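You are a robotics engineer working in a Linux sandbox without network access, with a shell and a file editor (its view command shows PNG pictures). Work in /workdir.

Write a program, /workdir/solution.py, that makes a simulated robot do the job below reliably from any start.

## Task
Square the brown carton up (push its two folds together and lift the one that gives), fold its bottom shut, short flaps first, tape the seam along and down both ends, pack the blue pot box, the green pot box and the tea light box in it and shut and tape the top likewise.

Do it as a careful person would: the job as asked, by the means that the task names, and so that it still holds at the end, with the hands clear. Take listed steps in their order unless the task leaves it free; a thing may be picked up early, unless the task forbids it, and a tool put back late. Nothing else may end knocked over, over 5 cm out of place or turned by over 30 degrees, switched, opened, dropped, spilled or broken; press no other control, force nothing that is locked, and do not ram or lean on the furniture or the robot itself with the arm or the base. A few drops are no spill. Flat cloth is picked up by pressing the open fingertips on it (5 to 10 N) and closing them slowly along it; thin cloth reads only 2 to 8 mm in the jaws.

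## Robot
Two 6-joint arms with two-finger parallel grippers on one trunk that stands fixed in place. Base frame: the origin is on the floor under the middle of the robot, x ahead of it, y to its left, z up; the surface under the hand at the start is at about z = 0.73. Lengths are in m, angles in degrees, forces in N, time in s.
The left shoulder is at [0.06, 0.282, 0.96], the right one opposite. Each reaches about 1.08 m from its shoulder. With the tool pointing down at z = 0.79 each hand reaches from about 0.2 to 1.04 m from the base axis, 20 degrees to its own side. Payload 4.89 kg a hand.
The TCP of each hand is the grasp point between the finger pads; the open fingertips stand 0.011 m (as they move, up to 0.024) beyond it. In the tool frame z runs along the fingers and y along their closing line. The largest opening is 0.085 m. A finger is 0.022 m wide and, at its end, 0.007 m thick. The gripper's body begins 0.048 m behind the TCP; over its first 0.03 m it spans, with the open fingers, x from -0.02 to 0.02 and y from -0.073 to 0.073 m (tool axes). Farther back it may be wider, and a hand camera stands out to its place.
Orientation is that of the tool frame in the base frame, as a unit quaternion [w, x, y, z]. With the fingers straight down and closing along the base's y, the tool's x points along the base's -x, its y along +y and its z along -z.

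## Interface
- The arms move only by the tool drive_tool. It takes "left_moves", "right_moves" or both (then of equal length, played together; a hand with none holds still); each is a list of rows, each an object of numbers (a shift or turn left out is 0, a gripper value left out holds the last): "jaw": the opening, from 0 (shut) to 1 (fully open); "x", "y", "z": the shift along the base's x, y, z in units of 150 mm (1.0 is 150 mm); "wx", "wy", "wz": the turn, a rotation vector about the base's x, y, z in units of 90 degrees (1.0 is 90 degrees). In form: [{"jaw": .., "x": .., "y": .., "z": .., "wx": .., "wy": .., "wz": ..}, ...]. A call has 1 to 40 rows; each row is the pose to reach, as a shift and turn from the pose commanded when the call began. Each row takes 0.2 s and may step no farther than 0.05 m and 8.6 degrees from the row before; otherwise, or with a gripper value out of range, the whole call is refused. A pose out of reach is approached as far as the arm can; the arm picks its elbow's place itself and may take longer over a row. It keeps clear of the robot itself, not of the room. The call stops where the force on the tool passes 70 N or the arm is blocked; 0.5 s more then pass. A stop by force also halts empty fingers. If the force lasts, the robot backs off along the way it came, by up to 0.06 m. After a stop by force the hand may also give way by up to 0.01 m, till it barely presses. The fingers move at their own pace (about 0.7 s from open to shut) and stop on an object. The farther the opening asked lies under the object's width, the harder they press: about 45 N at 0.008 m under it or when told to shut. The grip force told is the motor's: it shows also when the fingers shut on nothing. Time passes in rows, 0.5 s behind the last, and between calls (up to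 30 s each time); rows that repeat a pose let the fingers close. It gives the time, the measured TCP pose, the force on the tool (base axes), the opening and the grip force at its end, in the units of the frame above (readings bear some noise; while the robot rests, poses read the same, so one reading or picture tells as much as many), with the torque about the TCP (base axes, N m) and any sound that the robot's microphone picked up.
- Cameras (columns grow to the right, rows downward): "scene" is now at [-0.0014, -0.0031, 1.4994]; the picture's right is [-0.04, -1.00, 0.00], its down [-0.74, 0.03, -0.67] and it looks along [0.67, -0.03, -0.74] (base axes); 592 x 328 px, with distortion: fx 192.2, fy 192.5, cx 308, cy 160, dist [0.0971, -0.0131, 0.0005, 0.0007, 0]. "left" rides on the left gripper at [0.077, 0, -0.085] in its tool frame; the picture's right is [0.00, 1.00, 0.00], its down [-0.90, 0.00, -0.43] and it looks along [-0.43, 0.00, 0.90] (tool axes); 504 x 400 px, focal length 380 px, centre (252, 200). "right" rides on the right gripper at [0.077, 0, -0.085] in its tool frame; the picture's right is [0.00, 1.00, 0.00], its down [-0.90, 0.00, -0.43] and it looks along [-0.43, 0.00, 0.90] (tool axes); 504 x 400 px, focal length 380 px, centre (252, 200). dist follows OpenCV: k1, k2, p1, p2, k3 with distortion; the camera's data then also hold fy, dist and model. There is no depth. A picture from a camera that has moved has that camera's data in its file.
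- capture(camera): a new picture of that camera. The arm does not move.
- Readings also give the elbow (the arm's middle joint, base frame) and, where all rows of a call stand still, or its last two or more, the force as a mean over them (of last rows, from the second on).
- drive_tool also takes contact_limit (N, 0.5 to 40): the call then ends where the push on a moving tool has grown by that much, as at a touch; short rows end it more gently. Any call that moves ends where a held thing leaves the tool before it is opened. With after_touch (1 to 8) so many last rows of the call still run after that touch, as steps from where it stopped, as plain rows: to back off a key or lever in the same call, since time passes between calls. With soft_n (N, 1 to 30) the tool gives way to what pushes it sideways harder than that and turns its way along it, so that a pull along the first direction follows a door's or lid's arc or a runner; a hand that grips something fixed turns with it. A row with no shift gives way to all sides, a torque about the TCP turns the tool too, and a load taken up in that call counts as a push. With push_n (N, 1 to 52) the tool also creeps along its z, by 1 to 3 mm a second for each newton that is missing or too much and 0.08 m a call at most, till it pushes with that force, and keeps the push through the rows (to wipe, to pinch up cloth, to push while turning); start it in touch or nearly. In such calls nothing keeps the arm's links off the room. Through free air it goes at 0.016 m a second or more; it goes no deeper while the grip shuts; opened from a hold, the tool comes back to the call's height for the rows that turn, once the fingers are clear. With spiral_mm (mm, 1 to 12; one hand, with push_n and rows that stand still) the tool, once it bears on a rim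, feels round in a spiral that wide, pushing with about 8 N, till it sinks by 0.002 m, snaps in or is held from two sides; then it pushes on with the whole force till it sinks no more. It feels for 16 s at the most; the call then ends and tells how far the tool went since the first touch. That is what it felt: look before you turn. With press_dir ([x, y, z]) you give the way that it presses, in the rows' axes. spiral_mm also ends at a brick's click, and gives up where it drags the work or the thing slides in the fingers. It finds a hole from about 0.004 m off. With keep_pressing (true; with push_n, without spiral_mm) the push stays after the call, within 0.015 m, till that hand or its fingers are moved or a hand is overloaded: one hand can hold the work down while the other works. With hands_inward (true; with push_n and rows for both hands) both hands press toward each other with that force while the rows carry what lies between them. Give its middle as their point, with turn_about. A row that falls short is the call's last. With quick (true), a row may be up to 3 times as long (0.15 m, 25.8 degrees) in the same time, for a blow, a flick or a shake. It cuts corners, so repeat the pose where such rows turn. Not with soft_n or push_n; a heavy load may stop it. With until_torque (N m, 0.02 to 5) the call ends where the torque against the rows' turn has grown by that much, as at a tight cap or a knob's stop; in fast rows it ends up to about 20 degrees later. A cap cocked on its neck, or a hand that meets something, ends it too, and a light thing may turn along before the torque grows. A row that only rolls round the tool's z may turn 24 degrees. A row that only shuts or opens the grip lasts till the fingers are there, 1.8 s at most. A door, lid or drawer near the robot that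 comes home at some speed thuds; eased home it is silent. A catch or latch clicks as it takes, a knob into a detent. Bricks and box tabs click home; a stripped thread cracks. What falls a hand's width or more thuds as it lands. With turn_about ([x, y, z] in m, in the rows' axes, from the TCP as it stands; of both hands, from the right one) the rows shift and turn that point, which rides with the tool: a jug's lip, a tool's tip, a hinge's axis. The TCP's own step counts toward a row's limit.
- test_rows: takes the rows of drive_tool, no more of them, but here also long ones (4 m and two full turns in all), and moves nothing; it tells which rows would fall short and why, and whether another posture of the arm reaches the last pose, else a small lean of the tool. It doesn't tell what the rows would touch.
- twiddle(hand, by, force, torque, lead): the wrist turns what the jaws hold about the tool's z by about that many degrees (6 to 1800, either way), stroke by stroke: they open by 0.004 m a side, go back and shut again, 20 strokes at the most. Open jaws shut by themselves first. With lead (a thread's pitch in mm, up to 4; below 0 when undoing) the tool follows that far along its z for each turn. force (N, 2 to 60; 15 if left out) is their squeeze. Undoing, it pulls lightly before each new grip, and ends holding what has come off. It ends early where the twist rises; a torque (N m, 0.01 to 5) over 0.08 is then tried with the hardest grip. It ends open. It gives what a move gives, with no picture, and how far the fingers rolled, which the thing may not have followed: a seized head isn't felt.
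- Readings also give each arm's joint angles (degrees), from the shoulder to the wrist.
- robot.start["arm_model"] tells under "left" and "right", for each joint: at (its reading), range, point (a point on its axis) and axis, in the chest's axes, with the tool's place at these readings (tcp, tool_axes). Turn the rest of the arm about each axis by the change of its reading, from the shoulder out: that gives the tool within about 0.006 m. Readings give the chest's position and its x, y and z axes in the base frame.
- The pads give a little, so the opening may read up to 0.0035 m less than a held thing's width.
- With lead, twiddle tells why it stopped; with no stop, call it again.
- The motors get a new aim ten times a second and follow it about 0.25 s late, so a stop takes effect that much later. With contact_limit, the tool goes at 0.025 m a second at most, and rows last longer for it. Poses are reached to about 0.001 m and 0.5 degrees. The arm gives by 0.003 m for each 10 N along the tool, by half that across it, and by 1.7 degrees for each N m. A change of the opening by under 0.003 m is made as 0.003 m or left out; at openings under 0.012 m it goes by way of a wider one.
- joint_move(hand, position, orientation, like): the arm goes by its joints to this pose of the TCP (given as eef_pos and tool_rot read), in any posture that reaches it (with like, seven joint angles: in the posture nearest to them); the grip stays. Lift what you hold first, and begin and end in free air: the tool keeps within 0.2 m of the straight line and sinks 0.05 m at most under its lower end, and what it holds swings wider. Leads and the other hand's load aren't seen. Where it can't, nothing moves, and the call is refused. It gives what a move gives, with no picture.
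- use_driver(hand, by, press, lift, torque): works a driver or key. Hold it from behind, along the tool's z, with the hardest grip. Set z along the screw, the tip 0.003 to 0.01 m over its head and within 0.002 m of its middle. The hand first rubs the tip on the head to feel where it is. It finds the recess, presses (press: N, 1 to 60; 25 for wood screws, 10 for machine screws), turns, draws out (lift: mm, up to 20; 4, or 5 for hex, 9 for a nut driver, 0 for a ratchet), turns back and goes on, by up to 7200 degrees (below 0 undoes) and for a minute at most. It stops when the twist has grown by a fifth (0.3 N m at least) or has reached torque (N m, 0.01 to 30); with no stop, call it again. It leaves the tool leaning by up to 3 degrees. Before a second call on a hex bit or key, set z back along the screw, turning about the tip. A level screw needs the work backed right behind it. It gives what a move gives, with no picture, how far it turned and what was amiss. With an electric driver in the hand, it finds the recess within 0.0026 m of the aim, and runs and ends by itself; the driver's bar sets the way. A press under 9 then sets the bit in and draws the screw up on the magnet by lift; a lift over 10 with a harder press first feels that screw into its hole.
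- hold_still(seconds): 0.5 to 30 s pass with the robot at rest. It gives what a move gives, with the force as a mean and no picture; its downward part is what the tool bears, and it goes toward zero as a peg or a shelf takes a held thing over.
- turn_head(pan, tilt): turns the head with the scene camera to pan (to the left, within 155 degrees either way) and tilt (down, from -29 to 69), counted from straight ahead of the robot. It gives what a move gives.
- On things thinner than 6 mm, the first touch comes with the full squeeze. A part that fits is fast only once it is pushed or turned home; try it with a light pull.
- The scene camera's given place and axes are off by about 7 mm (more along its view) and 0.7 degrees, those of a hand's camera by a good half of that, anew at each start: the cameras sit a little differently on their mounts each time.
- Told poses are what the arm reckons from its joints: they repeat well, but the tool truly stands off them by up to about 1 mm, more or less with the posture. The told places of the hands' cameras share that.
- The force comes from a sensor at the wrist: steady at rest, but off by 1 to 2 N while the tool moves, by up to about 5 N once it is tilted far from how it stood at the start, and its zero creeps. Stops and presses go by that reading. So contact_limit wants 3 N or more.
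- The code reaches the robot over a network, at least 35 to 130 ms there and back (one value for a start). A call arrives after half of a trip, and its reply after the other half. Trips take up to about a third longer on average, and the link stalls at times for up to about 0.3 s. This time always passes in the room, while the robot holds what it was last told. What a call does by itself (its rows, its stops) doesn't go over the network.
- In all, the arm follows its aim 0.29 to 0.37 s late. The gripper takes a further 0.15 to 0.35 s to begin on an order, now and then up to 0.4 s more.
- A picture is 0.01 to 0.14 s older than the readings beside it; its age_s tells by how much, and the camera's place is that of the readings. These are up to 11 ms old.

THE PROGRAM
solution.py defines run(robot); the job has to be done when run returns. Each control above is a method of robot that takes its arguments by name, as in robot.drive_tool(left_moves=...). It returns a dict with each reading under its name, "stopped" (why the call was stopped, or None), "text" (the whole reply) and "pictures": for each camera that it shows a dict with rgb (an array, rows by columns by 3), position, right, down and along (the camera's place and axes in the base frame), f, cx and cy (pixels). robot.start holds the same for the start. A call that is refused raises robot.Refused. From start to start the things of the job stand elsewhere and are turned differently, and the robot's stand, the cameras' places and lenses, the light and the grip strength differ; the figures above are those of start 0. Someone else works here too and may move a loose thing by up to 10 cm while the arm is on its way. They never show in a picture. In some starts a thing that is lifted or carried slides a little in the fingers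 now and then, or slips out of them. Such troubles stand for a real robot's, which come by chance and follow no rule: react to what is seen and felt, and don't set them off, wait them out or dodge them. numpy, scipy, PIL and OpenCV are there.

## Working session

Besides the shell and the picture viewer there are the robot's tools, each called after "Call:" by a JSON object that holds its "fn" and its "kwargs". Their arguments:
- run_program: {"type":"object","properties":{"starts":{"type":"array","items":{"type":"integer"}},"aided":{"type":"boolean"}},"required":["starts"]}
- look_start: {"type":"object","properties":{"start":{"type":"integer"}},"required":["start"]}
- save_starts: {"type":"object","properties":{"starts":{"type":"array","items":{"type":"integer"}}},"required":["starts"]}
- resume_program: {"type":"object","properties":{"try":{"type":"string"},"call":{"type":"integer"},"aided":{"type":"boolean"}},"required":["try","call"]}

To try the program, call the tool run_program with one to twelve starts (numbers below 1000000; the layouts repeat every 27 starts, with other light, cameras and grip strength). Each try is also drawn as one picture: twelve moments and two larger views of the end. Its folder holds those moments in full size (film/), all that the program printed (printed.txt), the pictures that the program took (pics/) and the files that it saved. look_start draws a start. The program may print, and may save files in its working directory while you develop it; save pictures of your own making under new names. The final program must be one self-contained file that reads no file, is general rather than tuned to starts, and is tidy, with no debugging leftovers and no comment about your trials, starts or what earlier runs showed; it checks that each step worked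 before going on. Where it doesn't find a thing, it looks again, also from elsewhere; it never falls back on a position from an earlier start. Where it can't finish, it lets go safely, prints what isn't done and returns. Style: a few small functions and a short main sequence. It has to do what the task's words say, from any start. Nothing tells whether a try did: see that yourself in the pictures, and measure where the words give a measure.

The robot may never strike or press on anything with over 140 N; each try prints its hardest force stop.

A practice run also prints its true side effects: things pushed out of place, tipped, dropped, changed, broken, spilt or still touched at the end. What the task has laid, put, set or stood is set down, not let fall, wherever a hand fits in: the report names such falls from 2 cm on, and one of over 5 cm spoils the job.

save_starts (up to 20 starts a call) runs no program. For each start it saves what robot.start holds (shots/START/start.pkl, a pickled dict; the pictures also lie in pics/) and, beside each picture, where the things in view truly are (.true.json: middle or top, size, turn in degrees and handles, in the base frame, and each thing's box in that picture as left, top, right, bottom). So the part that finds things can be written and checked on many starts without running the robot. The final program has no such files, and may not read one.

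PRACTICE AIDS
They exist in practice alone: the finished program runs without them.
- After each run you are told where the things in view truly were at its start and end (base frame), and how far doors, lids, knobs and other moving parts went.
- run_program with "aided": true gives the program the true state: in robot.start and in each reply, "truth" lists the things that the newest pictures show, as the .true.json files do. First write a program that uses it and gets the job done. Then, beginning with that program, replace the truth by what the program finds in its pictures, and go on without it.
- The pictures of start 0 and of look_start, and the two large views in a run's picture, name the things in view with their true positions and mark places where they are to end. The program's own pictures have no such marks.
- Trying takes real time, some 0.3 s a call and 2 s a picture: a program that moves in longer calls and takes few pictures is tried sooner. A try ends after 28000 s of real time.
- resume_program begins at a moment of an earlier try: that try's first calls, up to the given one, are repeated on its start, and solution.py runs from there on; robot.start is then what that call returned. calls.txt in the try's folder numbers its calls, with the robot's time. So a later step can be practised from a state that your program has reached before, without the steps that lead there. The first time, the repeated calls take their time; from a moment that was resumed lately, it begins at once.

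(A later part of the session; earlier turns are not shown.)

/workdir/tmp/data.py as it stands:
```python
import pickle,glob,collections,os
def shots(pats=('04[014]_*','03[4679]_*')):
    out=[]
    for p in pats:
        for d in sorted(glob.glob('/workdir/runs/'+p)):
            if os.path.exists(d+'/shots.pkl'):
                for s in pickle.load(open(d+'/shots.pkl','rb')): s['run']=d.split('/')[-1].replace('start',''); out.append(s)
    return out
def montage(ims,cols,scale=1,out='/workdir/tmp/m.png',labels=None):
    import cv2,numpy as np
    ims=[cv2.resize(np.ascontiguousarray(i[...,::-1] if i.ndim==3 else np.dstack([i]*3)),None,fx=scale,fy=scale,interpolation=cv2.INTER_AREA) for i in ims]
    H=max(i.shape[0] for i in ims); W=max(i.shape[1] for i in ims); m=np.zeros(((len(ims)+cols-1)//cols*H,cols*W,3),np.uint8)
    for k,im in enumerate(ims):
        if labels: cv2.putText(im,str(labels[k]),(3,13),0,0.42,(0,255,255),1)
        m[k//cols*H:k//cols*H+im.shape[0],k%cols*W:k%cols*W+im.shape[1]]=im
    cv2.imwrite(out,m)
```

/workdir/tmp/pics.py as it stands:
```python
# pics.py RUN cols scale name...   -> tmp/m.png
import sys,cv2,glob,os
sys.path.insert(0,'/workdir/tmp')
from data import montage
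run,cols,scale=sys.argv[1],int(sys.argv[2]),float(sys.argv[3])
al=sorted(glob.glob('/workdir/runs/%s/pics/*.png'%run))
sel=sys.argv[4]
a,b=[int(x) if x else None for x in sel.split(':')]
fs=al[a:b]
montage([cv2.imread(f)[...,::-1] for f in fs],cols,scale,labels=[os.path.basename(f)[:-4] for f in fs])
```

Call:
{"fn": "run_program", "kwargs": {"starts": [185,186,187,188,189,190,191,192,193,194,195,196]}}

```text
start 185: the program ran to its end; ended at 923 s after 394 calls; force stops 0; side effects: none; picture: runs/065_start185/film.png
truly, at the start (base frame, m): brown carton middle [0.672, 0.11, 0.744], turned -137.0 degrees; blue pot box middle [0.492, -0.185, 0.763], turned -61.0 degrees; brown carton inside top [0.641, 0.142, 0.815], turned -137.0 degrees; green pot box middle [0.368, 0.008, 0.763], turned 175.0 degrees; tea light box middle [0.302, -0.138, 0.76], turned -23.0 degrees; carton leaflet middle [0.837, -0.268, 0.863], turned -145.0 degrees; brown carton left bottom flap middle [0.637, 0.19, 0.75], turned to 0.0 degrees (shut 90.0, open 0.0); brown carton back top flap middle [0.629, -0.049, 0.753], turned to 0.0 degrees (shut 90.0, open 0.0); red tape gun middle [0.847, 0.264, 0.771], turned -52.0 degrees; brown carton front bottom flap middle [0.612, 0.173, 0.744], turned to 0.0 degrees (shut 90.0, open 0.0); brown carton left wall middle [0.694, 0.131, 0.75], turned to 2.0 degrees (shut 90.0, open 0.0); brown carton back wall middle [0.57, 0.014, 0.753], turned to 178.0 degrees (shut 90.0, open 0.0); brown carton front top flap middle [0.731, 0.047, 0.744], turned to 0.0 degrees (shut 90.0, open 0.0); packing board middle [0.628, 0.054, 0.736], turned -137.0 degrees; brown carton left top flap middle [0.75, 0.071, 0.75], turned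 to 0.0 degrees (shut 90.0, open 0.0); brown carton back bottom flap middle [0.511, 0.076, 0.753], turned to 0.0 degrees (shut 90.0, open 0.0)
truly, at the end (base frame, m): brown carton middle [0.644, 0.035, 0.794], turned -136.0 degrees; brown carton back top flap middle [0.567, 0.111, 0.844], turned to 90.9 degrees (shut 90.0, open 0.0); brown carton back wall middle [0.542, 0.136, 0.794], turned to 91.5 degrees (shut 90.0, open 0.0); brown carton left top flap middle [0.642, 0.132, 0.834], turned to 101.9 degrees (shut 90.0, open 0.0); brown carton left wall middle [0.666, 0.157, 0.794], turned to 88.5 degrees (shut 90.0, open 0.0)
truly, parts that move: brown carton left bottom flap turns from 90 (shut) to 0 (open) degrees: 0 at the start, 0 to 172 on the way, 98 at the end; brown carton back top flap turns from 90 (shut) to 0 (open) degrees: 0 at the start, -99.7 to 90.9 on the way, 90.9 at the end; brown carton front bottom flap turns from 90 (shut) to 0 (open) degrees: 0 at the start, 0 to 90.9 on the way, 90.2 at the end; brown carton left wall turns from 90 (shut) to 0 (open) degrees: 2 at the start, 2 to 135 on the way, 88.5 at the end; brown carton back wall turns from 90 (shut) to 0 (open) degrees: 178 at the start, 45 to 178 on the way, 91.5 at the end; brown carton front top flap turns from 90 (shut) to 0 (open) degrees: 0 at the start, -97 to 90.9 on the way, 90.9 at the end; brown carton left top flap turns from 90 (shut) to 0 (open) degrees: 0 at the start, 0 to 172 on the way, 101.9 at the end; brown carton back bottom flap turns from 90 (shut) to 0 (open) degrees: 0 at the start, 0 to 90.8 on the way, 90.2 at the end
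Looking again: the blue pot box slipped out of the fingers.

start 186: the program ran to its end; ended at 912 s after 388 calls; force stops 0; side effects: none; picture: runs/065_start186/film.png
truly, at the start (base frame, m): brown carton middle [0.701, 0.137, 0.744], turned -134.0 degrees; blue pot box middle [0.559, -0.21, 0.763], turned 29.0 degrees; brown carton inside top [0.669, 0.168, 0.815], turned -134.0 degrees; green pot box middle [0.48, -0.256, 0.763], turned 129.0 degrees; tea light box middle [0.354, -0.014, 0.76], turned 61.0 degrees; carton leaflet middle [0.824, -0.227, 0.863], turned -147.0 degrees; brown carton left bottom flap middle [0.662, 0.216, 0.75], turned to 0.0 degrees (shut 90.0, open 0.0); brown carton front bottom flap middle [0.639, 0.197, 0.744], turned to 0.0 degrees (shut 90.0, open 0.0); brown carton left wall middle [0.722, 0.158, 0.75], turned to 2.0 degrees (shut 90.0, open 0.0); brown carton back bottom flap middle [0.542, 0.096, 0.753], turned to 0.0 degrees (shut 90.0, open 0.0); packing board middle [0.66, 0.079, 0.736], turned -134.0 degrees; brown carton back wall middle [0.604, 0.036, 0.753], turned to 178.0 degrees (shut 90.0, open 0.0); brown carton back top flap middle [0.666, -0.024, 0.753], turned to 0.0 degrees (shut 90.0, open 0.0); brown carton left top flap middle [0.781, 0.101, 0.75], turned to 0.0 degrees (shut 90.0, open 0.0); brown carton front top flap middle [0.763, 0.077, 0.744], turned to 0.0 degrees (shut 90.0, open 0.0); red tape gun middle [0.869, 0.299, 0.771], turned -49.0 degrees
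truly, at the end (base frame, m): brown carton middle [0.654, 0.047, 0.794], turned -133.0 degrees; brown carton back top flap middle [0.573, 0.118, 0.844], turned to 90.9 degrees (shut 90.0, open 0.0); brown carton back wall middle [0.547, 0.143, 0.794], turned to 91.6 degrees (shut 90.0, open 0.0); brown carton left top flap middle [0.647, 0.143, 0.835], turned to 100.3 degrees (shut 90.0, open 0.0); brown carton left wall middle [0.67, 0.169, 0.794], turned to 88.4 degrees (shut 90.0, open 0.0)
truly, parts that move: brown carton left bottom flap turns from 90 (shut) to 0 (open) degrees: 0 at the start, 0 to 172 on the way, 98.3 at the end; brown carton front bottom flap turns from 90 (shut) to 0 (open) degrees: 0 at the start, 0 to 90.9 on the way, 90.2 at the end; brown carton left wall turns from 90 (shut) to 0 (open) degrees: 2 at the start, 2 to 135 on the way, 88.4 at the end; brown carton back bottom flap turns from 90 (shut) to 0 (open) degrees: 0 at the start, 0 to 90.7 on the way, 90.2 at the end; brown carton back wall turns from 90 (shut) to 0 (open) degrees: 178 at the start, 45 to 178 on the way, 91.6 at the end; brown carton back top flap turns from 90 (shut) to 0 (open) degrees: 0 at the start, -97.7 to 90.9 on the way, 90.9 at the end; brown carton left top flap turns from 90 (shut) to 0 (open) degrees: 0 at the start, 0 to 172 on the way, 100.3 at the end; brown carton front top flap turns from 90 (shut) to 0 (open) degrees: 0 at the start, -99.8 to 90.8 on the way, 90.8 at the end
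Looking again: the tape gun is not where it should be.

start 187: the program ran to its end; ended at 848 s after 365 calls; force stops 0; side effects: none; picture: runs/065_start187/film.png
truly, at the start (base frame, m): brown carton middle [0.665, 0.193, 0.744], turned -55.0 degrees; blue pot box middle [0.616, -0.172, 0.763], turned -37.0 degrees; brown carton inside top [0.628, 0.167, 0.815], turned -55.0 degrees; green pot box middle [0.485, -0.296, 0.763], turned 164.0 degrees; tea light box middle [0.44, -0.141, 0.76], turned -78.0 degrees; carton leaflet middle [0.851, -0.187, 0.863], turned -140.0 degrees; brown carton left top flap middle [0.715, 0.264, 0.75], turned to 0.0 degrees (shut 90.0, open 0.0); brown carton left wall middle [0.648, 0.217, 0.75], turned to 2.0 degrees (shut 90.0, open 0.0); brown carton right bottom flap middle [0.694, 0.006, 0.746], turned to -0.0 degrees (shut 90.0, open 0.0); brown carton back bottom flap middle [0.674, 0.028, 0.753], turned to 0.0 degrees (shut 90.0, open 0.0); brown carton front top flap middle [0.736, 0.242, 0.744], turned to 0.0 degrees (shut 90.0, open 0.0); brown carton left bottom flap middle [0.58, 0.17, 0.75], turned to 0.0 degrees (shut 90.0, open 0.0); brown carton front bottom flap middle [0.594, 0.143, 0.744], turned to 0.0 degrees (shut 90.0, open 0.0); brown carton right wall middle [0.762, 0.053, 0.746], turned to 2.0 degrees (shut 90.0, open 0.0); packing board middle [0.667, 0.074, 0.736], turned -135.0 degrees; brown carton back wall middle [0.745, 0.078, 0.753], turned to 178.0 degrees (shut 90.0, open 0.0)
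truly, at the end (base frame, m): brown carton middle [0.668, 0.036, 0.794], turned -142.0 degrees; brown carton back wall middle [0.576, 0.146, 0.794], turned to 91.9 degrees (shut 90.0, open 0.0); brown carton back top flap middle [0.598, 0.118, 0.845], turned to 90.8 degrees (shut 90.0, open 0.0); brown carton left top flap middle [0.675, 0.131, 0.834], turned to 100.8 degrees (shut 90.0, open 0.0)
truly, parts that move: brown carton left top flap turns from 90 (shut) to 0 (open) degrees: 0 at the start, 0 to 172 on the way, 100.8 at the end; brown carton left wall turns from 90 (shut) to 0 (open) degrees: 2 at the start, 2 to 135 on the way, 88.1 at the end; brown carton right bottom flap turns from 90 (shut) to 0 (open) degrees: -0 at the start, -0 to 172 on the way, 96.5 at the end; brown carton back bottom flap turns from 90 (shut) to 0 (open) degrees: 0 at the start, 0 to 90.7 on the way, 90.1 at the end; brown carton front top flap turns from 90 (shut) to 0 (open) degrees: 0 at the start, -99.4 to 90.7 on the way, 90.7 at the end; brown carton left bottom flap turns from 90 (shut) to 0 (open) degrees: 0 at the start, 0 to 172 on the way, 99.4 at the end; brown carton front bottom flap turns from 90 (shut) to 0 (open) degrees: 0 at the start, 0 to 90.8 on the way, 90.1 at the end; brown carton right wall turns from 90 (shut) to 0 (open) degrees: 2 at the start, 2 to 135 on the way, 88.1 at the end

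start 188: the program ran to its end; ended at 879 s after 378 calls; force stops 0; side effects: none; picture: runs/065_start188/film.png
truly, at the start (base frame, m): blue pot box middle [0.563, -0.302, 0.763], turned 72.0 degrees; brown carton inside top [0.729, 0.124, 0.815], turned -146.0 degrees; green pot box middle [0.484, -0.05, 0.763], turned -107.0 degrees; tea light box middle [0.419, -0.199, 0.76], turned -81.0 degrees; brown carton back bottom flap middle [0.589, 0.079, 0.753], turned to 0.0 degrees (shut 90.0, open 0.0); carton leaflet middle [0.871, -0.259, 0.863], turned -141.0 degrees; brown carton back wall middle [0.638, 0.008, 0.753], turned to 178.0 degrees (shut 90.0, open 0.0); brown carton front bottom flap middle [0.705, 0.158, 0.744], turned to 0.0 degrees (shut 90.0, open 0.0); brown carton left bottom flap middle [0.732, 0.172, 0.75], turned to 0.0 degrees (shut 90.0, open 0.0); packing board middle [0.708, 0.033, 0.736], turned -135.0 degrees; brown carton left wall middle [0.779, 0.104, 0.75], turned to 2.0 degrees (shut 90.0, open 0.0); brown carton back top flap middle [0.687, -0.063, 0.753], turned to 0.0 degrees (shut 90.0, open 0.0); brown carton front top flap middle [0.802, 0.016, 0.744], turned to 0.0 degrees (shut 90.0, open 0.0); brown carton left top flap middle [0.825, 0.036, 0.75], turned to 0.0 degrees (shut 90.0, open 0.0)
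truly, at the end (base frame, m): brown carton middle [0.585, -0.083, 0.794], turned -142.0 degrees; brown carton right top flap middle [0.486, -0.069, 0.831], turned to 106.7 degrees (shut 90.0, open 0.0); brown carton right wall middle [0.459, -0.09, 0.794], turned to 88.8 degrees (shut 90.0, open 0.0)
truly, parts that move: brown carton back bottom flap turns from 90 (shut) to 0 (open) degrees: 0 at the start, 0 to 90.8 on the way, 90.3 at the end; brown carton back wall turns from 90 (shut) to 0 (open) degrees: 178 at the start, 45 to 178 on the way, 91.2 at the end; brown carton front bottom flap turns from 90 (shut) to 0 (open) degrees: 0 at the start, 0 to 91 on the way, 90.3 at the end; brown carton left bottom flap turns from 90 (shut) to 0 (open) degrees: 0 at the start, 0 to 172 on the way, 98.5 at the end; brown carton left wall turns from 90 (shut) to 0 (open) degrees: 2 at the start, 2 to 135 on the way, 88.8 at the end; brown carton back top flap turns from 90 (shut) to 0 (open) degrees: 0 at the start, -99.7 to 91.2 on the way, 91.2 at the end; brown carton front top flap turns from 90 (shut) to 0 (open) degrees: 0 at the start, -97.7 to 90.9 on the way, 90.9 at the end; brown carton left top flap turns from 90 (shut) to 0 (open) degrees: 0 at the start, 0 to 172 on the way, 100.8 at the end

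start 189: the program ran to its end; ended at 485 s after 207 calls; force stops 0; side effects: none; picture: runs/065_start189/film.png
truly, at the start (base frame, m): blue pot box middle [0.669, -0.038, 0.763], turned -82.0 degrees; brown carton inside top [0.841, 0.204, 0.815], turned -137.0 degrees; green pot box middle [0.496, -0.116, 0.763], turned 81.0 degrees; tea light box middle [0.515, -0.004, 0.76], turned -51.0 degrees; brown carton right top flap middle [0.803, -0.004, 0.746], turned to -0.0 degrees (shut 90.0, open 0.0); brown carton right wall middle [0.746, 0.056, 0.746], turned to 2.0 degrees (shut 90.0, open 0.0); carton leaflet middle [0.941, -0.195, 0.863], turned -134.0 degrees; brown carton back top flap middle [0.827, 0.013, 0.753], turned to 0.0 degrees (shut 90.0, open 0.0); brown carton back bottom flap middle [0.71, 0.14, 0.753], turned to 0.0 degrees (shut 90.0, open 0.0); brown carton back wall middle [0.768, 0.077, 0.753], turned to 178.0 degrees (shut 90.0, open 0.0); brown carton right bottom flap middle [0.69, 0.116, 0.746], turned to -0.0 degrees (shut 90.0, open 0.0); slotted kiln shelf middle [0.696, -0.251, 0.598], turned -135.0 degrees
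truly, at the end (base frame, m): brown carton middle [0.51, 0.058, 0.863], turned -135.0 degrees; blue pot box middle [0.711, -0.148, 0.763], turned -45.0 degrees; brown carton inside top [0.56, 0.007, 0.908], turned -135.0 degrees; green pot box middle [0.613, -0.247, 0.763], turned 45.0 degrees; tea light box middle [0.704, -0.255, 0.748], turned -135.0 degrees; brown carton right wall middle [0.487, -0.066, 0.863], turned to 88.2 degrees (shut 90.0, open 0.0); brown carton right bottom flap middle [0.512, -0.042, 0.903], turned to 101.2 degrees (shut 90.0, open 0.0); brown carton front bottom flap middle [0.535, 0.033, 0.914], turned to 90.9 degrees (shut 90.0, open 0.0)
truly, parts that move: brown carton right top flap turns from 90 (shut) to 0 (open) degrees: -0 at the start, -0 to -0 on the way, -0 at the end; brown carton right wall turns from 90 (shut) to 0 (open) degrees: 2 at the start, 2 to 135 on the way, 88.2 at the end; brown carton back top flap turns from 90 (shut) to 0 (open) degrees: 0 at the start, -0.1 to 0.8 on the way, 0.7 at the end; brown carton back bottom flap turns from 90 (shut) to 0 (open) degrees: 0 at the start, 0 to 90.8 on the way, 90.8 at the end; brown carton back wall turns from 90 (shut) to 0 (open) degrees: 178 at the start, 45 to 178 on the way, 91.8 at the end; brown carton right bottom flap turns from 90 (shut) to 0 (open) degrees: -0 at the start, -0 to 172 on the way, 101.2 at the end; brown carton left bottom flap turns from 90 (shut) to 0 (open) degrees: 0 at the start, 0 to 172 on the way, 104.2 at the end; brown carton front bottom flap turns from 90 (shut) to 0 (open) degrees: 0 at the start, 0 to 91 on the way, 90.9 at the end
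Looking again: the tape gun slipped out of the fingers.
Stopped: out of reach, approached as far as the arm can: row 2 (row 2: joint 3 at its end (1 is at the shoulder); short by 0.015 m and 0.0 degrees). Not done: tape the seam of the bottom, turn the carton over, spread the long flaps, pack the blue pot box, pack the green pot box, pack the tea light box, fold the short flaps of the top, fold the long flaps of the top, tape the seam of the top, take the hands away.

start 190: the program ran to its end; ended at 997 s after 438 calls; force stops 0; side effects: none; picture: runs/065_start190/film.png
truly, at the start (base frame, m): blue pot box middle [0.371, 0.186, 0.763], turned 11.0 degrees; brown carton inside top [0.346, 0.483, 0.815], turned -86.0 degrees; green pot box middle [0.427, 0.103, 0.763], turned -118.0 degrees; tea light box middle [0.267, 0.111, 0.76], turned 95.0 degrees; brown carton left top flap middle [0.471, 0.521, 0.75], turned to 0.0 degrees (shut 90.0, open 0.0); brown carton front top flap middle [0.477, 0.492, 0.744], turned to 0.0 degrees (shut 90.0, open 0.0); brown carton left wall middle [0.388, 0.516, 0.75], turned to 2.0 degrees (shut 90.0, open 0.0); packing board middle [0.422, 0.474, 0.736], turned -90.0 degrees; brown carton back top flap middle [0.486, 0.352, 0.753], turned to 0.0 degrees (shut 90.0, open 0.0); brown carton left bottom flap middle [0.306, 0.51, 0.75], turned to 0.0 degrees (shut 90.0, open 0.0); brown carton back wall middle [0.4, 0.346, 0.753], turned to 178.0 degrees (shut 90.0, open 0.0); brown carton right top flap middle [0.484, 0.322, 0.746], turned to -0.0 degrees (shut 90.0, open 0.0); red tape gun middle [0.42, 0.777, 0.771], turned -5.0 degrees; carton leaflet middle [0.766, 0.366, 0.863], turned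 -86.0 degrees; brown carton back bottom flap middle [0.314, 0.34, 0.753], turned to 0.0 degrees (shut 90.0, open 0.0)
truly, at the end (base frame, m): brown carton middle [0.552, 0.096, 0.794], turned -121.0 degrees; packing board middle [0.423, 0.474, 0.736], turned -90.0 degrees; brown carton left top flap middle [0.525, 0.19, 0.834], turned to 102.0 degrees (shut 90.0, open 0.0); brown carton left wall middle [0.543, 0.22, 0.794], turned to 89.3 degrees (shut 90.0, open 0.0); brown carton back top flap middle [0.459, 0.151, 0.844], turned to 91.2 degrees (shut 90.0, open 0.0); brown carton back wall middle [0.428, 0.169, 0.794], turned to 90.7 degrees (shut 90.0, open 0.0); carton leaflet middle [0.766, 0.366, 0.863], turned -86.0 degrees; brown carton front top flap middle [0.521, 0.115, 0.844], turned to 91.0 degrees (shut 90.0, open 0.0); red tape gun middle [0.417, 0.774, 0.771], turned -5.0 degrees; brown carton right top flap middle [0.455, 0.075, 0.832], turned to 104.2 degrees (shut 90.0, open 0.0)
truly, parts that move: brown carton left top flap turns from 90 (shut) to 0 (open) degrees: 0 at the start, 0 to 172 on the way, 102 at the end; brown carton front top flap turns from 90 (shut) to 0 (open) degrees: 0 at the start, -100.2 to 91 on the way, 91 at the end; brown carton left wall turns from 90 (shut) to 0 (open) degrees: 2 at the start, 2 to 135 on the way, 89.3 at the end; brown carton back top flap turns from 90 (shut) to 0 (open) degrees: 0 at the start, -97.6 to 91.2 on the way, 91.2 at the end; brown carton left bottom flap turns from 90 (shut) to 0 (open) degrees: 0 at the start, 0 to 172 on the way, 96 at the end; brown carton back wall turns from 90 (shut) to 0 (open) degrees: 178 at the start, 45 to 178 on the way, 90.7 at the end; brown carton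 right top flap turns from 90 (shut) to 0 (open) degrees: -0 at the start, -0.1 to 172 on the way, 104.2 at the end; brown carton back bottom flap turns from 90 (shut) to 0 (open) degrees: 0 at the start, 0 to 91.1 on the way, 90.5 at the end

start 191: the program ran to its end; ended at 910 s after 382 calls; force stops 0; side effects: none; picture: runs/065_start191/film.png
truly, at the start (base frame, m): brown carton middle [0.72, 0.068, 0.744], turned -135.0 degrees; blue pot box middle [0.318, -0.167, 0.763], turned -73.0 degrees; brown carton inside top [0.689, 0.099, 0.815], turned -135.0 degrees; green pot box middle [0.525, -0.389, 0.761], turned 82.0 degrees; tea light box middle [0.465, -0.235, 0.76], turned 55.0 degrees; brown carton left bottom flap middle [0.683, 0.147, 0.75], turned to 0.0 degrees (shut 90.0, open 0.0); brown carton front bottom flap middle [0.659, 0.129, 0.744], turned to 0.0 degrees (shut 90.0, open 0.0); carton leaflet middle [0.857, -0.318, 0.863], turned -131.0 degrees; red tape gun middle [0.891, 0.227, 0.771], turned -50.0 degrees; brown carton left wall middle [0.741, 0.089, 0.75], turned to 2.0 degrees (shut 90.0, open 0.0); brown carton right top flap middle [0.658, -0.111, 0.746], turned to -0.0 degrees (shut 90.0, open 0.0); brown carton back top flap middle [0.682, -0.092, 0.753], turned to 0.0 degrees (shut 90.0, open 0.0); brown carton left top flap middle [0.8, 0.031, 0.75], turned to 0.0 degrees (shut 90.0, open 0.0); packing board middle [0.678, 0.011, 0.736], turned -135.0 degrees; brown carton back bottom flap middle [0.56, 0.03, 0.753], turned to 0.0 degrees (shut 90.0, open 0.0); brown carton front top flap middle [0.781, 0.007, 0.744], turned to 0.0 degrees (shut 90.0, open 0.0)
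truly, at the end (base frame, m): brown carton middle [0.609, -0.064, 0.794], turned -142.0 degrees
truly, parts that move: brown carton left bottom flap turns from 90 (shut) to 0 (open) degrees: 0 at the start, 0 to 172 on the way, 95.9 at the end; brown carton front bottom flap turns from 90 (shut) to 0 (open) degrees: 0 at the start, 0 to 90.6 on the way, 90 at the end; brown carton left wall turns from 90 (shut) to 0 (open) degrees: 2 at the start, 2 to 135 on the way, 87.4 at the end; brown carton right top flap turns from 90 (shut) to 0 (open) degrees: -0 at the start, -0 to 172 on the way, 101.1 at the end; brown carton back top flap turns from 90 (shut) to 0 (open) degrees: 0 at the start, -97.3 to 90.7 on the way, 90.6 at the end; brown carton left top flap turns from 90 (shut) to 0 (open) degrees: 0 at the start, 0 to 172 on the way, 101.1 at the end; brown carton back bottom flap turns from 90 (shut) to 0 (open) degrees: 0 at the start, 0 to 90.7 on the way, 90 at the end; brown carton front top flap turns from 90 (shut) to 0 (open) degrees: 0 at the start, -100.1 to 90.7 on the way, 90.6 at the end
Looking again: the tea light box was missed.

start 192: the program ran to its end; ended at 870 s after 358 calls; force stops 0; side effects: none; picture: runs/065_start192/film.png
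truly, at the start (base frame, m): blue pot box middle [0.474, -0.048, 0.763], turned 34.0 degrees; brown carton inside top [0.704, 0.24, 0.815], turned -131.0 degrees; green pot box middle [0.565, -0.076, 0.763], turned 114.0 degrees; tea light box middle [0.376, 0.053, 0.76], turned 167.0 degrees; brown carton left bottom flap middle [0.695, 0.288, 0.75], turned to 0.0 degrees (shut 90.0, open 0.0); brown carton front bottom flap middle [0.672, 0.268, 0.744], turned to 0.0 degrees (shut 90.0, open 0.0); brown carton left wall middle [0.757, 0.234, 0.75], turned to 2.0 degrees (shut 90.0, open 0.0); brown carton back bottom flap middle [0.58, 0.162, 0.753], turned to 0.0 degrees (shut 90.0, open 0.0); brown carton right top flap middle [0.688, 0.029, 0.746], turned to -0.0 degrees (shut 90.0, open 0.0); red tape gun middle [0.873, 0.369, 0.771], turned -50.0 degrees; brown carton right wall middle [0.626, 0.082, 0.746], turned to 2.0 degrees (shut 90.0, open 0.0); brown carton back top flap middle [0.711, 0.049, 0.753], turned to 0.0 degrees (shut 90.0, open 0.0); packing board middle [0.659, 0.155, 0.736], turned -135.0 degrees; brown carton right bottom flap middle [0.564, 0.137, 0.746], turned to -0.0 degrees (shut 90.0, open 0.0); brown carton back wall middle [0.646, 0.105, 0.753], turned to 178.0 degrees (shut 90.0, open 0.0)
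truly, at the end (base frame, m): brown carton middle [0.636, 0.106, 0.794], turned -135.0 degrees; brown carton back top flap middle [0.555, 0.177, 0.845], turned to 90.6 degrees (shut 90.0, open 0.0); brown carton back wall middle [0.53, 0.202, 0.794], turned to 92.6 degrees (shut 90.0, open 0.0); brown carton left top flap middle [0.631, 0.201, 0.834], turned to 101.2 degrees (shut 90.0, open 0.0); brown carton left wall middle [0.654, 0.227, 0.794], turned to 87.4 degrees (shut 90.0, open 0.0); brown carton front top flap middle [0.611, 0.131, 0.845], turned to 90.6 degrees (shut 90.0, open 0.0); brown carton right top flap middle [0.535, 0.107, 0.834], turned to 101.4 degrees (shut 90.0, open 0.0)
truly, parts that move: brown carton left bottom flap turns from 90 (shut) to 0 (open) degrees: 0 at the start, 0 to 172 on the way, 98.6 at the end; brown carton front bottom flap turns from 90 (shut) to 0 (open) degrees: 0 at the start, 0 to 90.7 on the way, 90.1 at the end; brown carton left wall turns from 90 (shut) to 0 (open) degrees: 2 at the start, 2 to 135 on the way, 87.4 at the end; brown carton back bottom flap turns from 90 (shut) to 0 (open) degrees: 0 at the start, 0 to 90.7 on the way, 90.1 at the end; brown carton right top flap turns from 90 (shut) to 0 (open) degrees: -0 at the start, -0 to 172 on the way, 101.4 at the end; brown carton right wall turns from 90 (shut) to 0 (open) degrees: 2 at the start, 2 to 135 on the way, 87.4 at the end; brown carton back top flap turns from 90 (shut) to 0 (open) degrees: 0 at the start, -99.3 to 90.7 on the way, 90.6 at the end; brown carton right bottom flap turns from 90 (shut) to 0 (open) degrees: -0 at the start, -0 to 172 on the way, 98.6 at the end

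start 193: the program ran to its end; ended at 897 s after 379 calls; force stops 0; side effects: none; picture: runs/065_start193/film.png
truly, at the start (base frame, m): brown carton middle [0.624, 0.172, 0.744], turned -131.0 degrees; blue pot box middle [0.505, -0.244, 0.763], turned -149.0 degrees; brown carton inside top [0.59, 0.202, 0.815], turned -131.0 degrees; green pot box middle [0.302, 0.008, 0.763], turned 87.0 degrees; tea light box middle [0.371, -0.048, 0.76], turned 59.0 degrees; brown carton left bottom flap middle [0.581, 0.249, 0.75], turned to 0.0 degrees (shut 90.0, open 0.0); brown carton left wall middle [0.644, 0.195, 0.75], turned to 2.0 degrees (shut 90.0, open 0.0); red tape gun middle [0.843, 0.333, 0.771], turned -50.0 degrees; brown carton front bottom flap middle [0.559, 0.229, 0.744], turned to 0.0 degrees (shut 90.0, open 0.0); brown carton left top flap middle [0.706, 0.141, 0.75], turned to 0.0 degrees (shut 90.0, open 0.0); brown carton front top flap middle [0.689, 0.116, 0.744], turned to 0.0 degrees (shut 90.0, open 0.0); brown carton right top flap middle [0.575, -0.01, 0.746], turned to -0.0 degrees (shut 90.0, open 0.0); brown carton back top flap middle [0.597, 0.01, 0.753], turned to 0.0 degrees (shut 90.0, open 0.0); packing board middle [0.631, 0.116, 0.736], turned -135.0 degrees; brown carton right wall middle [0.512, 0.044, 0.746], turned to 2.0 degrees (shut 90.0, open 0.0); brown carton back wall middle [0.532, 0.067, 0.753], turned to 178.0 degrees (shut 90.0, open 0.0)
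truly, at the end (base frame, m): brown carton middle [0.638, 0.073, 0.794], turned -134.0 degrees; brown carton back top flap middle [0.558, 0.146, 0.844], turned to 90.9 degrees (shut 90.0, open 0.0); brown carton back wall middle [0.532, 0.17, 0.794], turned to 91.5 degrees (shut 90.0, open 0.0); brown carton left top flap middle [0.632, 0.17, 0.834], turned to 101.5 degrees (shut 90.0, open 0.0); brown carton left wall middle [0.656, 0.195, 0.794], turned to 88.5 degrees (shut 90.0, open 0.0); brown carton front top flap middle [0.612, 0.098, 0.845], turned to 90.9 degrees (shut 90.0, open 0.0); brown carton right top flap middle [0.538, 0.074, 0.833], turned to 103.0 degrees (shut 90.0, open 0.0)
truly, parts that move: brown carton left bottom flap turns from 90 (shut) to 0 (open) degrees: 0 at the start, 0 to 172 on the way, 98.4 at the end; brown carton left wall turns from 90 (shut) to 0 (open) degrees: 2 at the start, 2 to 135 on the way, 88.5 at the end; brown carton front bottom flap turns from 90 (shut) to 0 (open) degrees: 0 at the start, 0 to 91 on the way, 90.3 at the end; brown carton left top flap turns from 90 (shut) to 0 (open) degrees: 0 at the start, 0 to 172 on the way, 101.5 at the end; brown carton front top flap turns from 90 (shut) to 0 (open) degrees: 0 at the start, -98.2 to 90.9 on the way, 90.9 at the end; brown carton right top flap turns from 90 (shut) to 0 (open) degrees: -0 at the start, -0 to 172 on the way, 103 at the end; brown carton back top flap turns from 90 (shut) to 0 (open) degrees: 0 at the start, -99.7 to 91 on the way, 90.9 at the end; brown carton right wall turns from 90 (shut) to 0 (open) degrees: 2 at the start, 2 to 135 on the way, 88.5 at the end

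start 194: the program ran to its end; ended at 854 s after 368 calls; force stops 0; side effects: none; picture: runs/065_start194/film.png
truly, at the start (base frame, m): blue pot box middle [0.583, -0.203, 0.76], turned -168.0 degrees; brown carton inside top [0.69, 0.192, 0.815], turned -162.0 degrees; green pot box middle [0.412, -0.153, 0.763], turned 19.0 degrees; tea light box middle [0.368, -0.011, 0.76], turned -153.0 degrees; carton leaflet middle [0.841, -0.177, 0.863], turned -139.0 degrees; brown carton left bottom flap middle [0.707, 0.237, 0.75], turned to 0.0 degrees (shut 90.0, open 0.0); brown carton front bottom flap middle [0.677, 0.231, 0.744], turned to 0.0 degrees (shut 90.0, open 0.0); red tape gun middle [0.854, 0.325, 0.771], turned -50.0 degrees; brown carton back top flap middle [0.598, 0.023, 0.753], turned to 0.0 degrees (shut 90.0, open 0.0); brown carton back bottom flap middle [0.544, 0.187, 0.753], turned to 0.0 degrees (shut 90.0, open 0.0); brown carton left wall middle [0.733, 0.159, 0.75], turned to 2.0 degrees (shut 90.0, open 0.0); brown carton front top flap middle [0.731, 0.067, 0.744], turned to 0.0 degrees (shut 90.0, open 0.0); brown carton left top flap middle [0.759, 0.08, 0.75], turned to 0.0 degrees (shut 90.0, open 0.0); packing board middle [0.64, 0.109, 0.736], turned -135.0 degrees; brown carton back wall middle [0.571, 0.105, 0.753], turned to 178.0 degrees (shut 90.0, open 0.0)
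truly, at the end (base frame, m): brown carton middle [0.655, 0.067, 0.794], turned -134.0 degrees; brown carton back top flap middle [0.576, 0.142, 0.844], turned to 91.2 degrees (shut 90.0, open 0.0); brown carton back wall middle [0.551, 0.167, 0.794], turned to 90.8 degrees (shut 90.0, open 0.0); brown carton left top flap middle [0.65, 0.165, 0.834], turned to 101.0 degrees (shut 90.0, open 0.0); brown carton left wall middle [0.674, 0.19, 0.794], turned to 89.2 degrees (shut 90.0, open 0.0)
truly, parts that move: brown carton left bottom flap turns from 90 (shut) to 0 (open) degrees: 0 at the start, 0 to 172 on the way, 96.6 at the end; brown carton front bottom flap turns from 90 (shut) to 0 (open) degrees: 0 at the start, 0 to 91.3 on the way, 90.4 at the end; brown carton back top flap turns from 90 (shut) to 0 (open) degrees: 0 at the start, -98 to 91.2 on the way, 91.2 at the end; brown carton back bottom flap turns from 90 (shut) to 0 (open) degrees: 0 at the start, 0 to 91.1 on the way, 90.5 at the end; brown carton left wall turns from 90 (shut) to 0 (open) degrees: 2 at the start, 2 to 135 on the way, 89.2 at the end; brown carton front top flap turns from 90 (shut) to 0 (open) degrees: 0 at the start, -100.1 to 91 on the way, 90.9 at the end; brown carton left top flap turns from 90 (shut) to 0 (open) degrees: 0 at the start, 0 to 172 on the way, 101 at the end; brown carton back wall turns from 90 (shut) to 0 (open) degrees: 178 at the start, 45 to 178 on the way, 90.8 at the end
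Looking again: the tea light box is not where it should be.

start 195: the program ran to its end; ended at 901 s after 383 calls; force stops 0; side effects: none; picture: runs/065_start195/film.png
truly, at the start (base frame, m): blue pot box middle [0.471, -0.124, 0.763], turned -71.0 degrees; brown carton inside top [0.64, 0.147, 0.815], turned -135.0 degrees; green pot box middle [0.4, -0.263, 0.763], turned 55.0 degrees; tea light box middle [0.272, -0.089, 0.76], turned 31.0 degrees; brown carton back bottom flap middle [0.512, 0.076, 0.753], turned to 0.0 degrees (shut 90.0, open 0.0); brown carton front bottom flap middle [0.61, 0.176, 0.744], turned to 0.0 degrees (shut 90.0, open 0.0); brown carton left bottom flap middle [0.634, 0.195, 0.75], turned to 0.0 degrees (shut 90.0, open 0.0); brown carton back wall middle [0.573, 0.016, 0.753], turned to 178.0 degrees (shut 90.0, open 0.0); brown carton left wall middle [0.692, 0.137, 0.75], turned to 2.0 degrees (shut 90.0, open 0.0); packing board middle [0.629, 0.058, 0.736], turned -135.0 degrees; carton leaflet middle [0.843, -0.169, 0.863], turned -131.0 degrees; brown carton left top flap middle [0.751, 0.079, 0.75], turned to 0.0 degrees (shut 90.0, open 0.0); brown carton back top flap middle [0.635, -0.045, 0.753], turned to 0.0 degrees (shut 90.0, open 0.0); brown carton front top flap middle [0.733, 0.055, 0.744], turned to 0.0 degrees (shut 90.0, open 0.0); brown carton right top flap middle [0.611, -0.064, 0.746], turned to -0.0 degrees (shut 90.0, open 0.0); red tape gun middle [0.842, 0.275, 0.771], turned -50.0 degrees
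truly, at the end (base frame, m): brown carton middle [0.653, 0.057, 0.794], turned -134.0 degrees; brown carton back top flap middle [0.573, 0.129, 0.845], turned to 90.8 degrees (shut 90.0, open 0.0); brown carton back wall middle [0.548, 0.154, 0.794], turned to 91.7 degrees (shut 90.0, open 0.0); brown carton left top flap middle [0.648, 0.153, 0.834], turned to 101.2 degrees (shut 90.0, open 0.0); brown carton left wall middle [0.672, 0.178, 0.794], turned to 88.3 degrees (shut 90.0, open 0.0)
truly, parts that move: brown carton back bottom flap turns from 90 (shut) to 0 (open) degrees: 0 at the start, 0 to 90.7 on the way, 90.2 at the end; brown carton front bottom flap turns from 90 (shut) to 0 (open) degrees: 0 at the start, 0 to 90.8 on the way, 90.2 at the end; brown carton left bottom flap turns from 90 (shut) to 0 (open) degrees: 0 at the start, 0 to 172 on the way, 100 at the end; brown carton back wall turns from 90 (shut) to 0 (open) degrees: 178 at the start, 45 to 178 on the way, 91.7 at the end; brown carton left wall turns from 90 (shut) to 0 (open) degrees: 2 at the start, 2 to 135 on the way, 88.3 at the end; brown carton left top flap turns from 90 (shut) to 0 (open) degrees: 0 at the start, 0 to 172 on the way, 101.2 at the end; brown carton back top flap turns from 90 (shut) to 0 (open) degrees: 0 at the start, -98.7 to 90.8 on the way, 90.8 at the end; brown carton front top flap turns from 90 (shut) to 0 (open) degrees: 0 at the start, -98.2 to 90.8 on the way, 90.8 at the end

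start 196: the program ran to its end; ended at 851 s after 356 calls; force stops 0; side effects: none; picture: runs/065_start196/film.png
truly, at the start (base frame, m): brown carton middle [0.691, 0.14, 0.744], turned -154.0 degrees; blue pot box middle [0.423, -0.204, 0.763], turned -179.0 degrees; brown carton inside top [0.671, 0.18, 0.815], turned -154.0 degrees; green pot box middle [0.416, -0.078, 0.763], turned -149.0 degrees; tea light box middle [0.334, -0.032, 0.76], turned 22.0 degrees; carton leaflet middle [0.826, -0.121, 0.863], turned -137.0 degrees; brown carton back top flap middle [0.603, 0.001, 0.753], turned to 0.0 degrees (shut 90.0, open 0.0); brown carton left bottom flap middle [0.681, 0.227, 0.75], turned to 0.0 degrees (shut 90.0, open 0.0); brown carton front bottom flap middle [0.653, 0.217, 0.744], turned to 0.0 degrees (shut 90.0, open 0.0); red tape gun middle [0.853, 0.336, 0.771], turned -49.0 degrees; brown carton front top flap middle [0.729, 0.062, 0.744], turned to 0.0 degrees (shut 90.0, open 0.0); brown carton back wall middle [0.565, 0.078, 0.753], turned to 178.0 degrees (shut 90.0, open 0.0); brown carton left top flap middle [0.754, 0.079, 0.75], turned to 0.0 degrees (shut 90.0, open 0.0); brown carton left wall middle [0.718, 0.153, 0.75], turned to 2.0 degrees (shut 90.0, open 0.0); packing board middle [0.642, 0.118, 0.736], turned -134.0 degrees; brown carton back bottom flap middle [0.527, 0.156, 0.753], turned to 0.0 degrees (shut 90.0, open 0.0)
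truly, at the end (base frame, m): brown carton middle [0.594, 0.09, 0.794], turned -134.0 degrees; brown carton back top flap middle [0.514, 0.163, 0.844], turned to 91.2 degrees (shut 90.0, open 0.0); brown carton left top flap middle [0.588, 0.187, 0.834], turned to 101.9 degrees (shut 90.0, open 0.0); brown carton back wall middle [0.489, 0.188, 0.794], turned to 91.1 degrees (shut 90.0, open 0.0); brown carton left wall middle [0.612, 0.213, 0.794], turned to 88.9 degrees (shut 90.0, open 0.0); brown carton front top flap middle [0.568, 0.115, 0.844], turned to 90.9 degrees (shut 90.0, open 0.0); brown carton right top flap middle [0.494, 0.091, 0.831], turned to 107.0 degrees (shut 90.0, open 0.0)
truly, parts that move: brown carton back top flap turns from 90 (shut) to 0 (open) degrees: 0 at the start, -99.9 to 91.3 on the way, 91.2 at the end; brown carton left bottom flap turns from 90 (shut) to 0 (open) degrees: 0 at the start, 0 to 172 on the way, 100.2 at the end; brown carton front bottom flap turns from 90 (shut) to 0 (open) degrees: 0 at the start, 0 to 91.2 on the way, 90.4 at the end; brown carton front top flap turns from 90 (shut) to 0 (open) degrees: 0 at the start, -97.7 to 91 on the way, 90.9 at the end; brown carton back wall turns from 90 (shut) to 0 (open) degrees: 178 at the start, 45 to 178 on the way, 91.1 at the end; brown carton left top flap turns from 90 (shut) to 0 (open) degrees: 0 at the start, 0 to 172 on the way, 101.9 at the end; brown carton left wall turns from 90 (shut) to 0 (open) degrees: 2 at the start, 2 to 135 on the way, 88.9 at the end; brown carton back bottom flap turns from 90 (shut) to 0 (open) degrees: 0 at the start, 0 to 90.8 on the way, 90.3 at the end
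```

```bash
cd /workdir; export OMP_NUM_THREADS=1 OPENBLAS_NUM_THREADS=1; cmp solution.py old/solution_065.py && echo "solution.py = run 065"; cat tmp/ends.py; python3 tmp/ends.py 065 3; ls runs/065_start189/pics | grep png | tr '\n' ' '; sed -n 150,207p runs/065_start189/calls.txt | tr '\n' ';'
```

```text
solution.py = run 065
# ends.py BATCH k : last k pictures + last film frame (zoomed) of each run
import sys,cv2,glob,os
sys.path.insert(0,'/workdir/tmp')
from data import montage
ims=[];lab=[]
for d in sorted(glob.glob('/workdir/runs/%s_start*'%sys.argv[1])):
    if open(d+'/printed.txt').read().strip(): continue
    for f in sorted(glob.glob(d+'/pics/*.png'))[-int(sys.argv[2]):]:
        ims.append(cv2.imread(f)[...,::-1]); lab.append(d[-3:]+' '+os.path.basename(f)[:-4])
    im=cv2.imread(sorted(glob.glob(d+'/film/*.png'))[-1])[...,::-1]; h,w=im.shape[:2]
    ims.append(cv2.resize(im[int(h*.15):int(h*.75),int(w*.38):int(w*.8)],(504,400))); lab.append(d[-3:]+' end')
montage(ims,6,0.55,labels=lab)
000_left.png 000_right.png 000_scene.png 001_scene.png 005_left.png 006_right.png 009_left.png 015_right.png 020_right.png 026_right.png 040_right.png 044_right.png 049_right.png 051_right.png 065_right.png 069_right.png 074_right.png 077_right.png 091_right.png 104_left.png 107_left.png 108_right.png 141_left.png 143_left.png 144_right.png 154_left.png 155_right.png 174_left.png 178_left.png 182_left.png 186_left.png 234_left.png 150 372.1 s drive_tool;151 374.1 s drive_tool;152 374.1 s capture;153 386.4 s drive_tool;154 387.9 s drive_tool;155 388.0 s capture;156 392.4 s drive_tool;157 393.7 s drive_tool;158 395.0 s drive_tool;159 396.3 s drive_tool;160 397.6 s drive_tool;161 398.9 s drive_tool;162 400.2 s drive_tool;163 402.9 s drive_tool;164 404.2 s drive_tool;165 405.5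 s drive_tool;166 406.8 s drive_tool;167 408.1 s drive_tool;168 409.4 s drive_tool;169 410.7 s drive_tool;170 412.4 s drive_tool;171 414.1 s drive_tool;172 416.3 s drive_tool;173 418.2 s drive_tool;174 420.7 s drive_tool;175 423.4 s drive_tool;176 426.1 s drive_tool;177 428.8 s drive_tool;178 430.6 s drive_tool;179 432.3 s drive_tool;180 433.6 s drive_tool;181 434.9 s drive_tool;182 436.2 s drive_tool;183 437.5 s drive_tool;184 441.6 s drive_tool;185 443.1 s drive_tool;186 444.4 s drive_tool;187 445.7 s drive_tool;188 447.0 s drive_tool;189 448.3 s drive_tool;190 449.6 s drive_tool;191 450.9 s drive_tool;192 452.8 s drive_tool;193 454.1 s drive_tool;194 455.4 s drive_tool;195 456.7 s drive_tool;196 459.8 s drive_tool;197 462.1 s drive_tool;198 465.4 s drive_tool;199 467.0 s drive_tool;200 467.0 s capture;201 472.8 s drive_tool;202 473.8 s drive_tool;203 474.7 s drive_tool;204 475.8 s drive_tool;205 477.3 s drive_tool;206 480.2 s drive_tool;207 484.8 s drive_tool;
```

View /workdir/tmp/m.png

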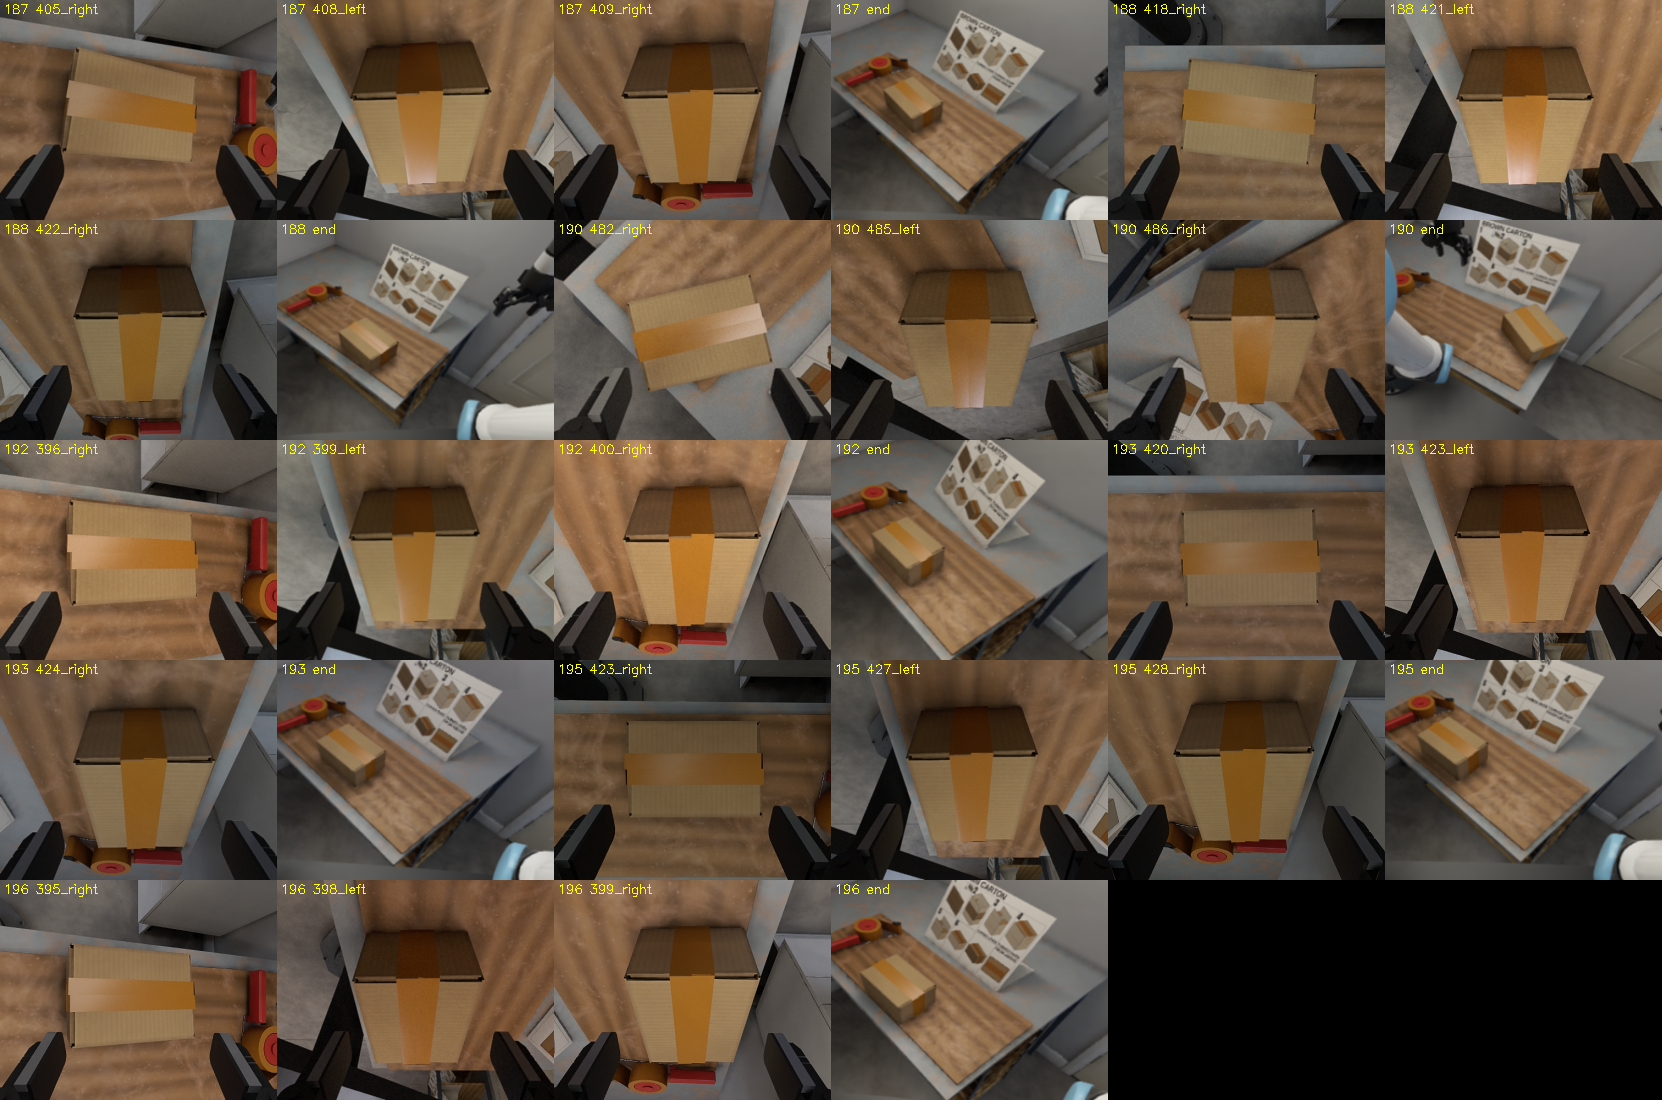

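```bash
cd /workdir; export OMP_NUM_THREADS=1 OPENBLAS_NUM_THREADS=1; sed -i "s/    if open(d+'\/printed.txt').read().strip(): continue/    if 'Stopped' in open(d+'\/printed.txt').read() or sys.argv[3:] and d[-3:] not in sys.argv[3:]: continue/" tmp/ends.py; python3 tmp/ends.py 065 3 185 186 191 194; cp tmp/m.png tmp/m1.png; python3 tmp/pics.py 065_start189 5 0.7 -5:; cp tmp/m.png tmp/m2.png
```

```text
(no output)
```

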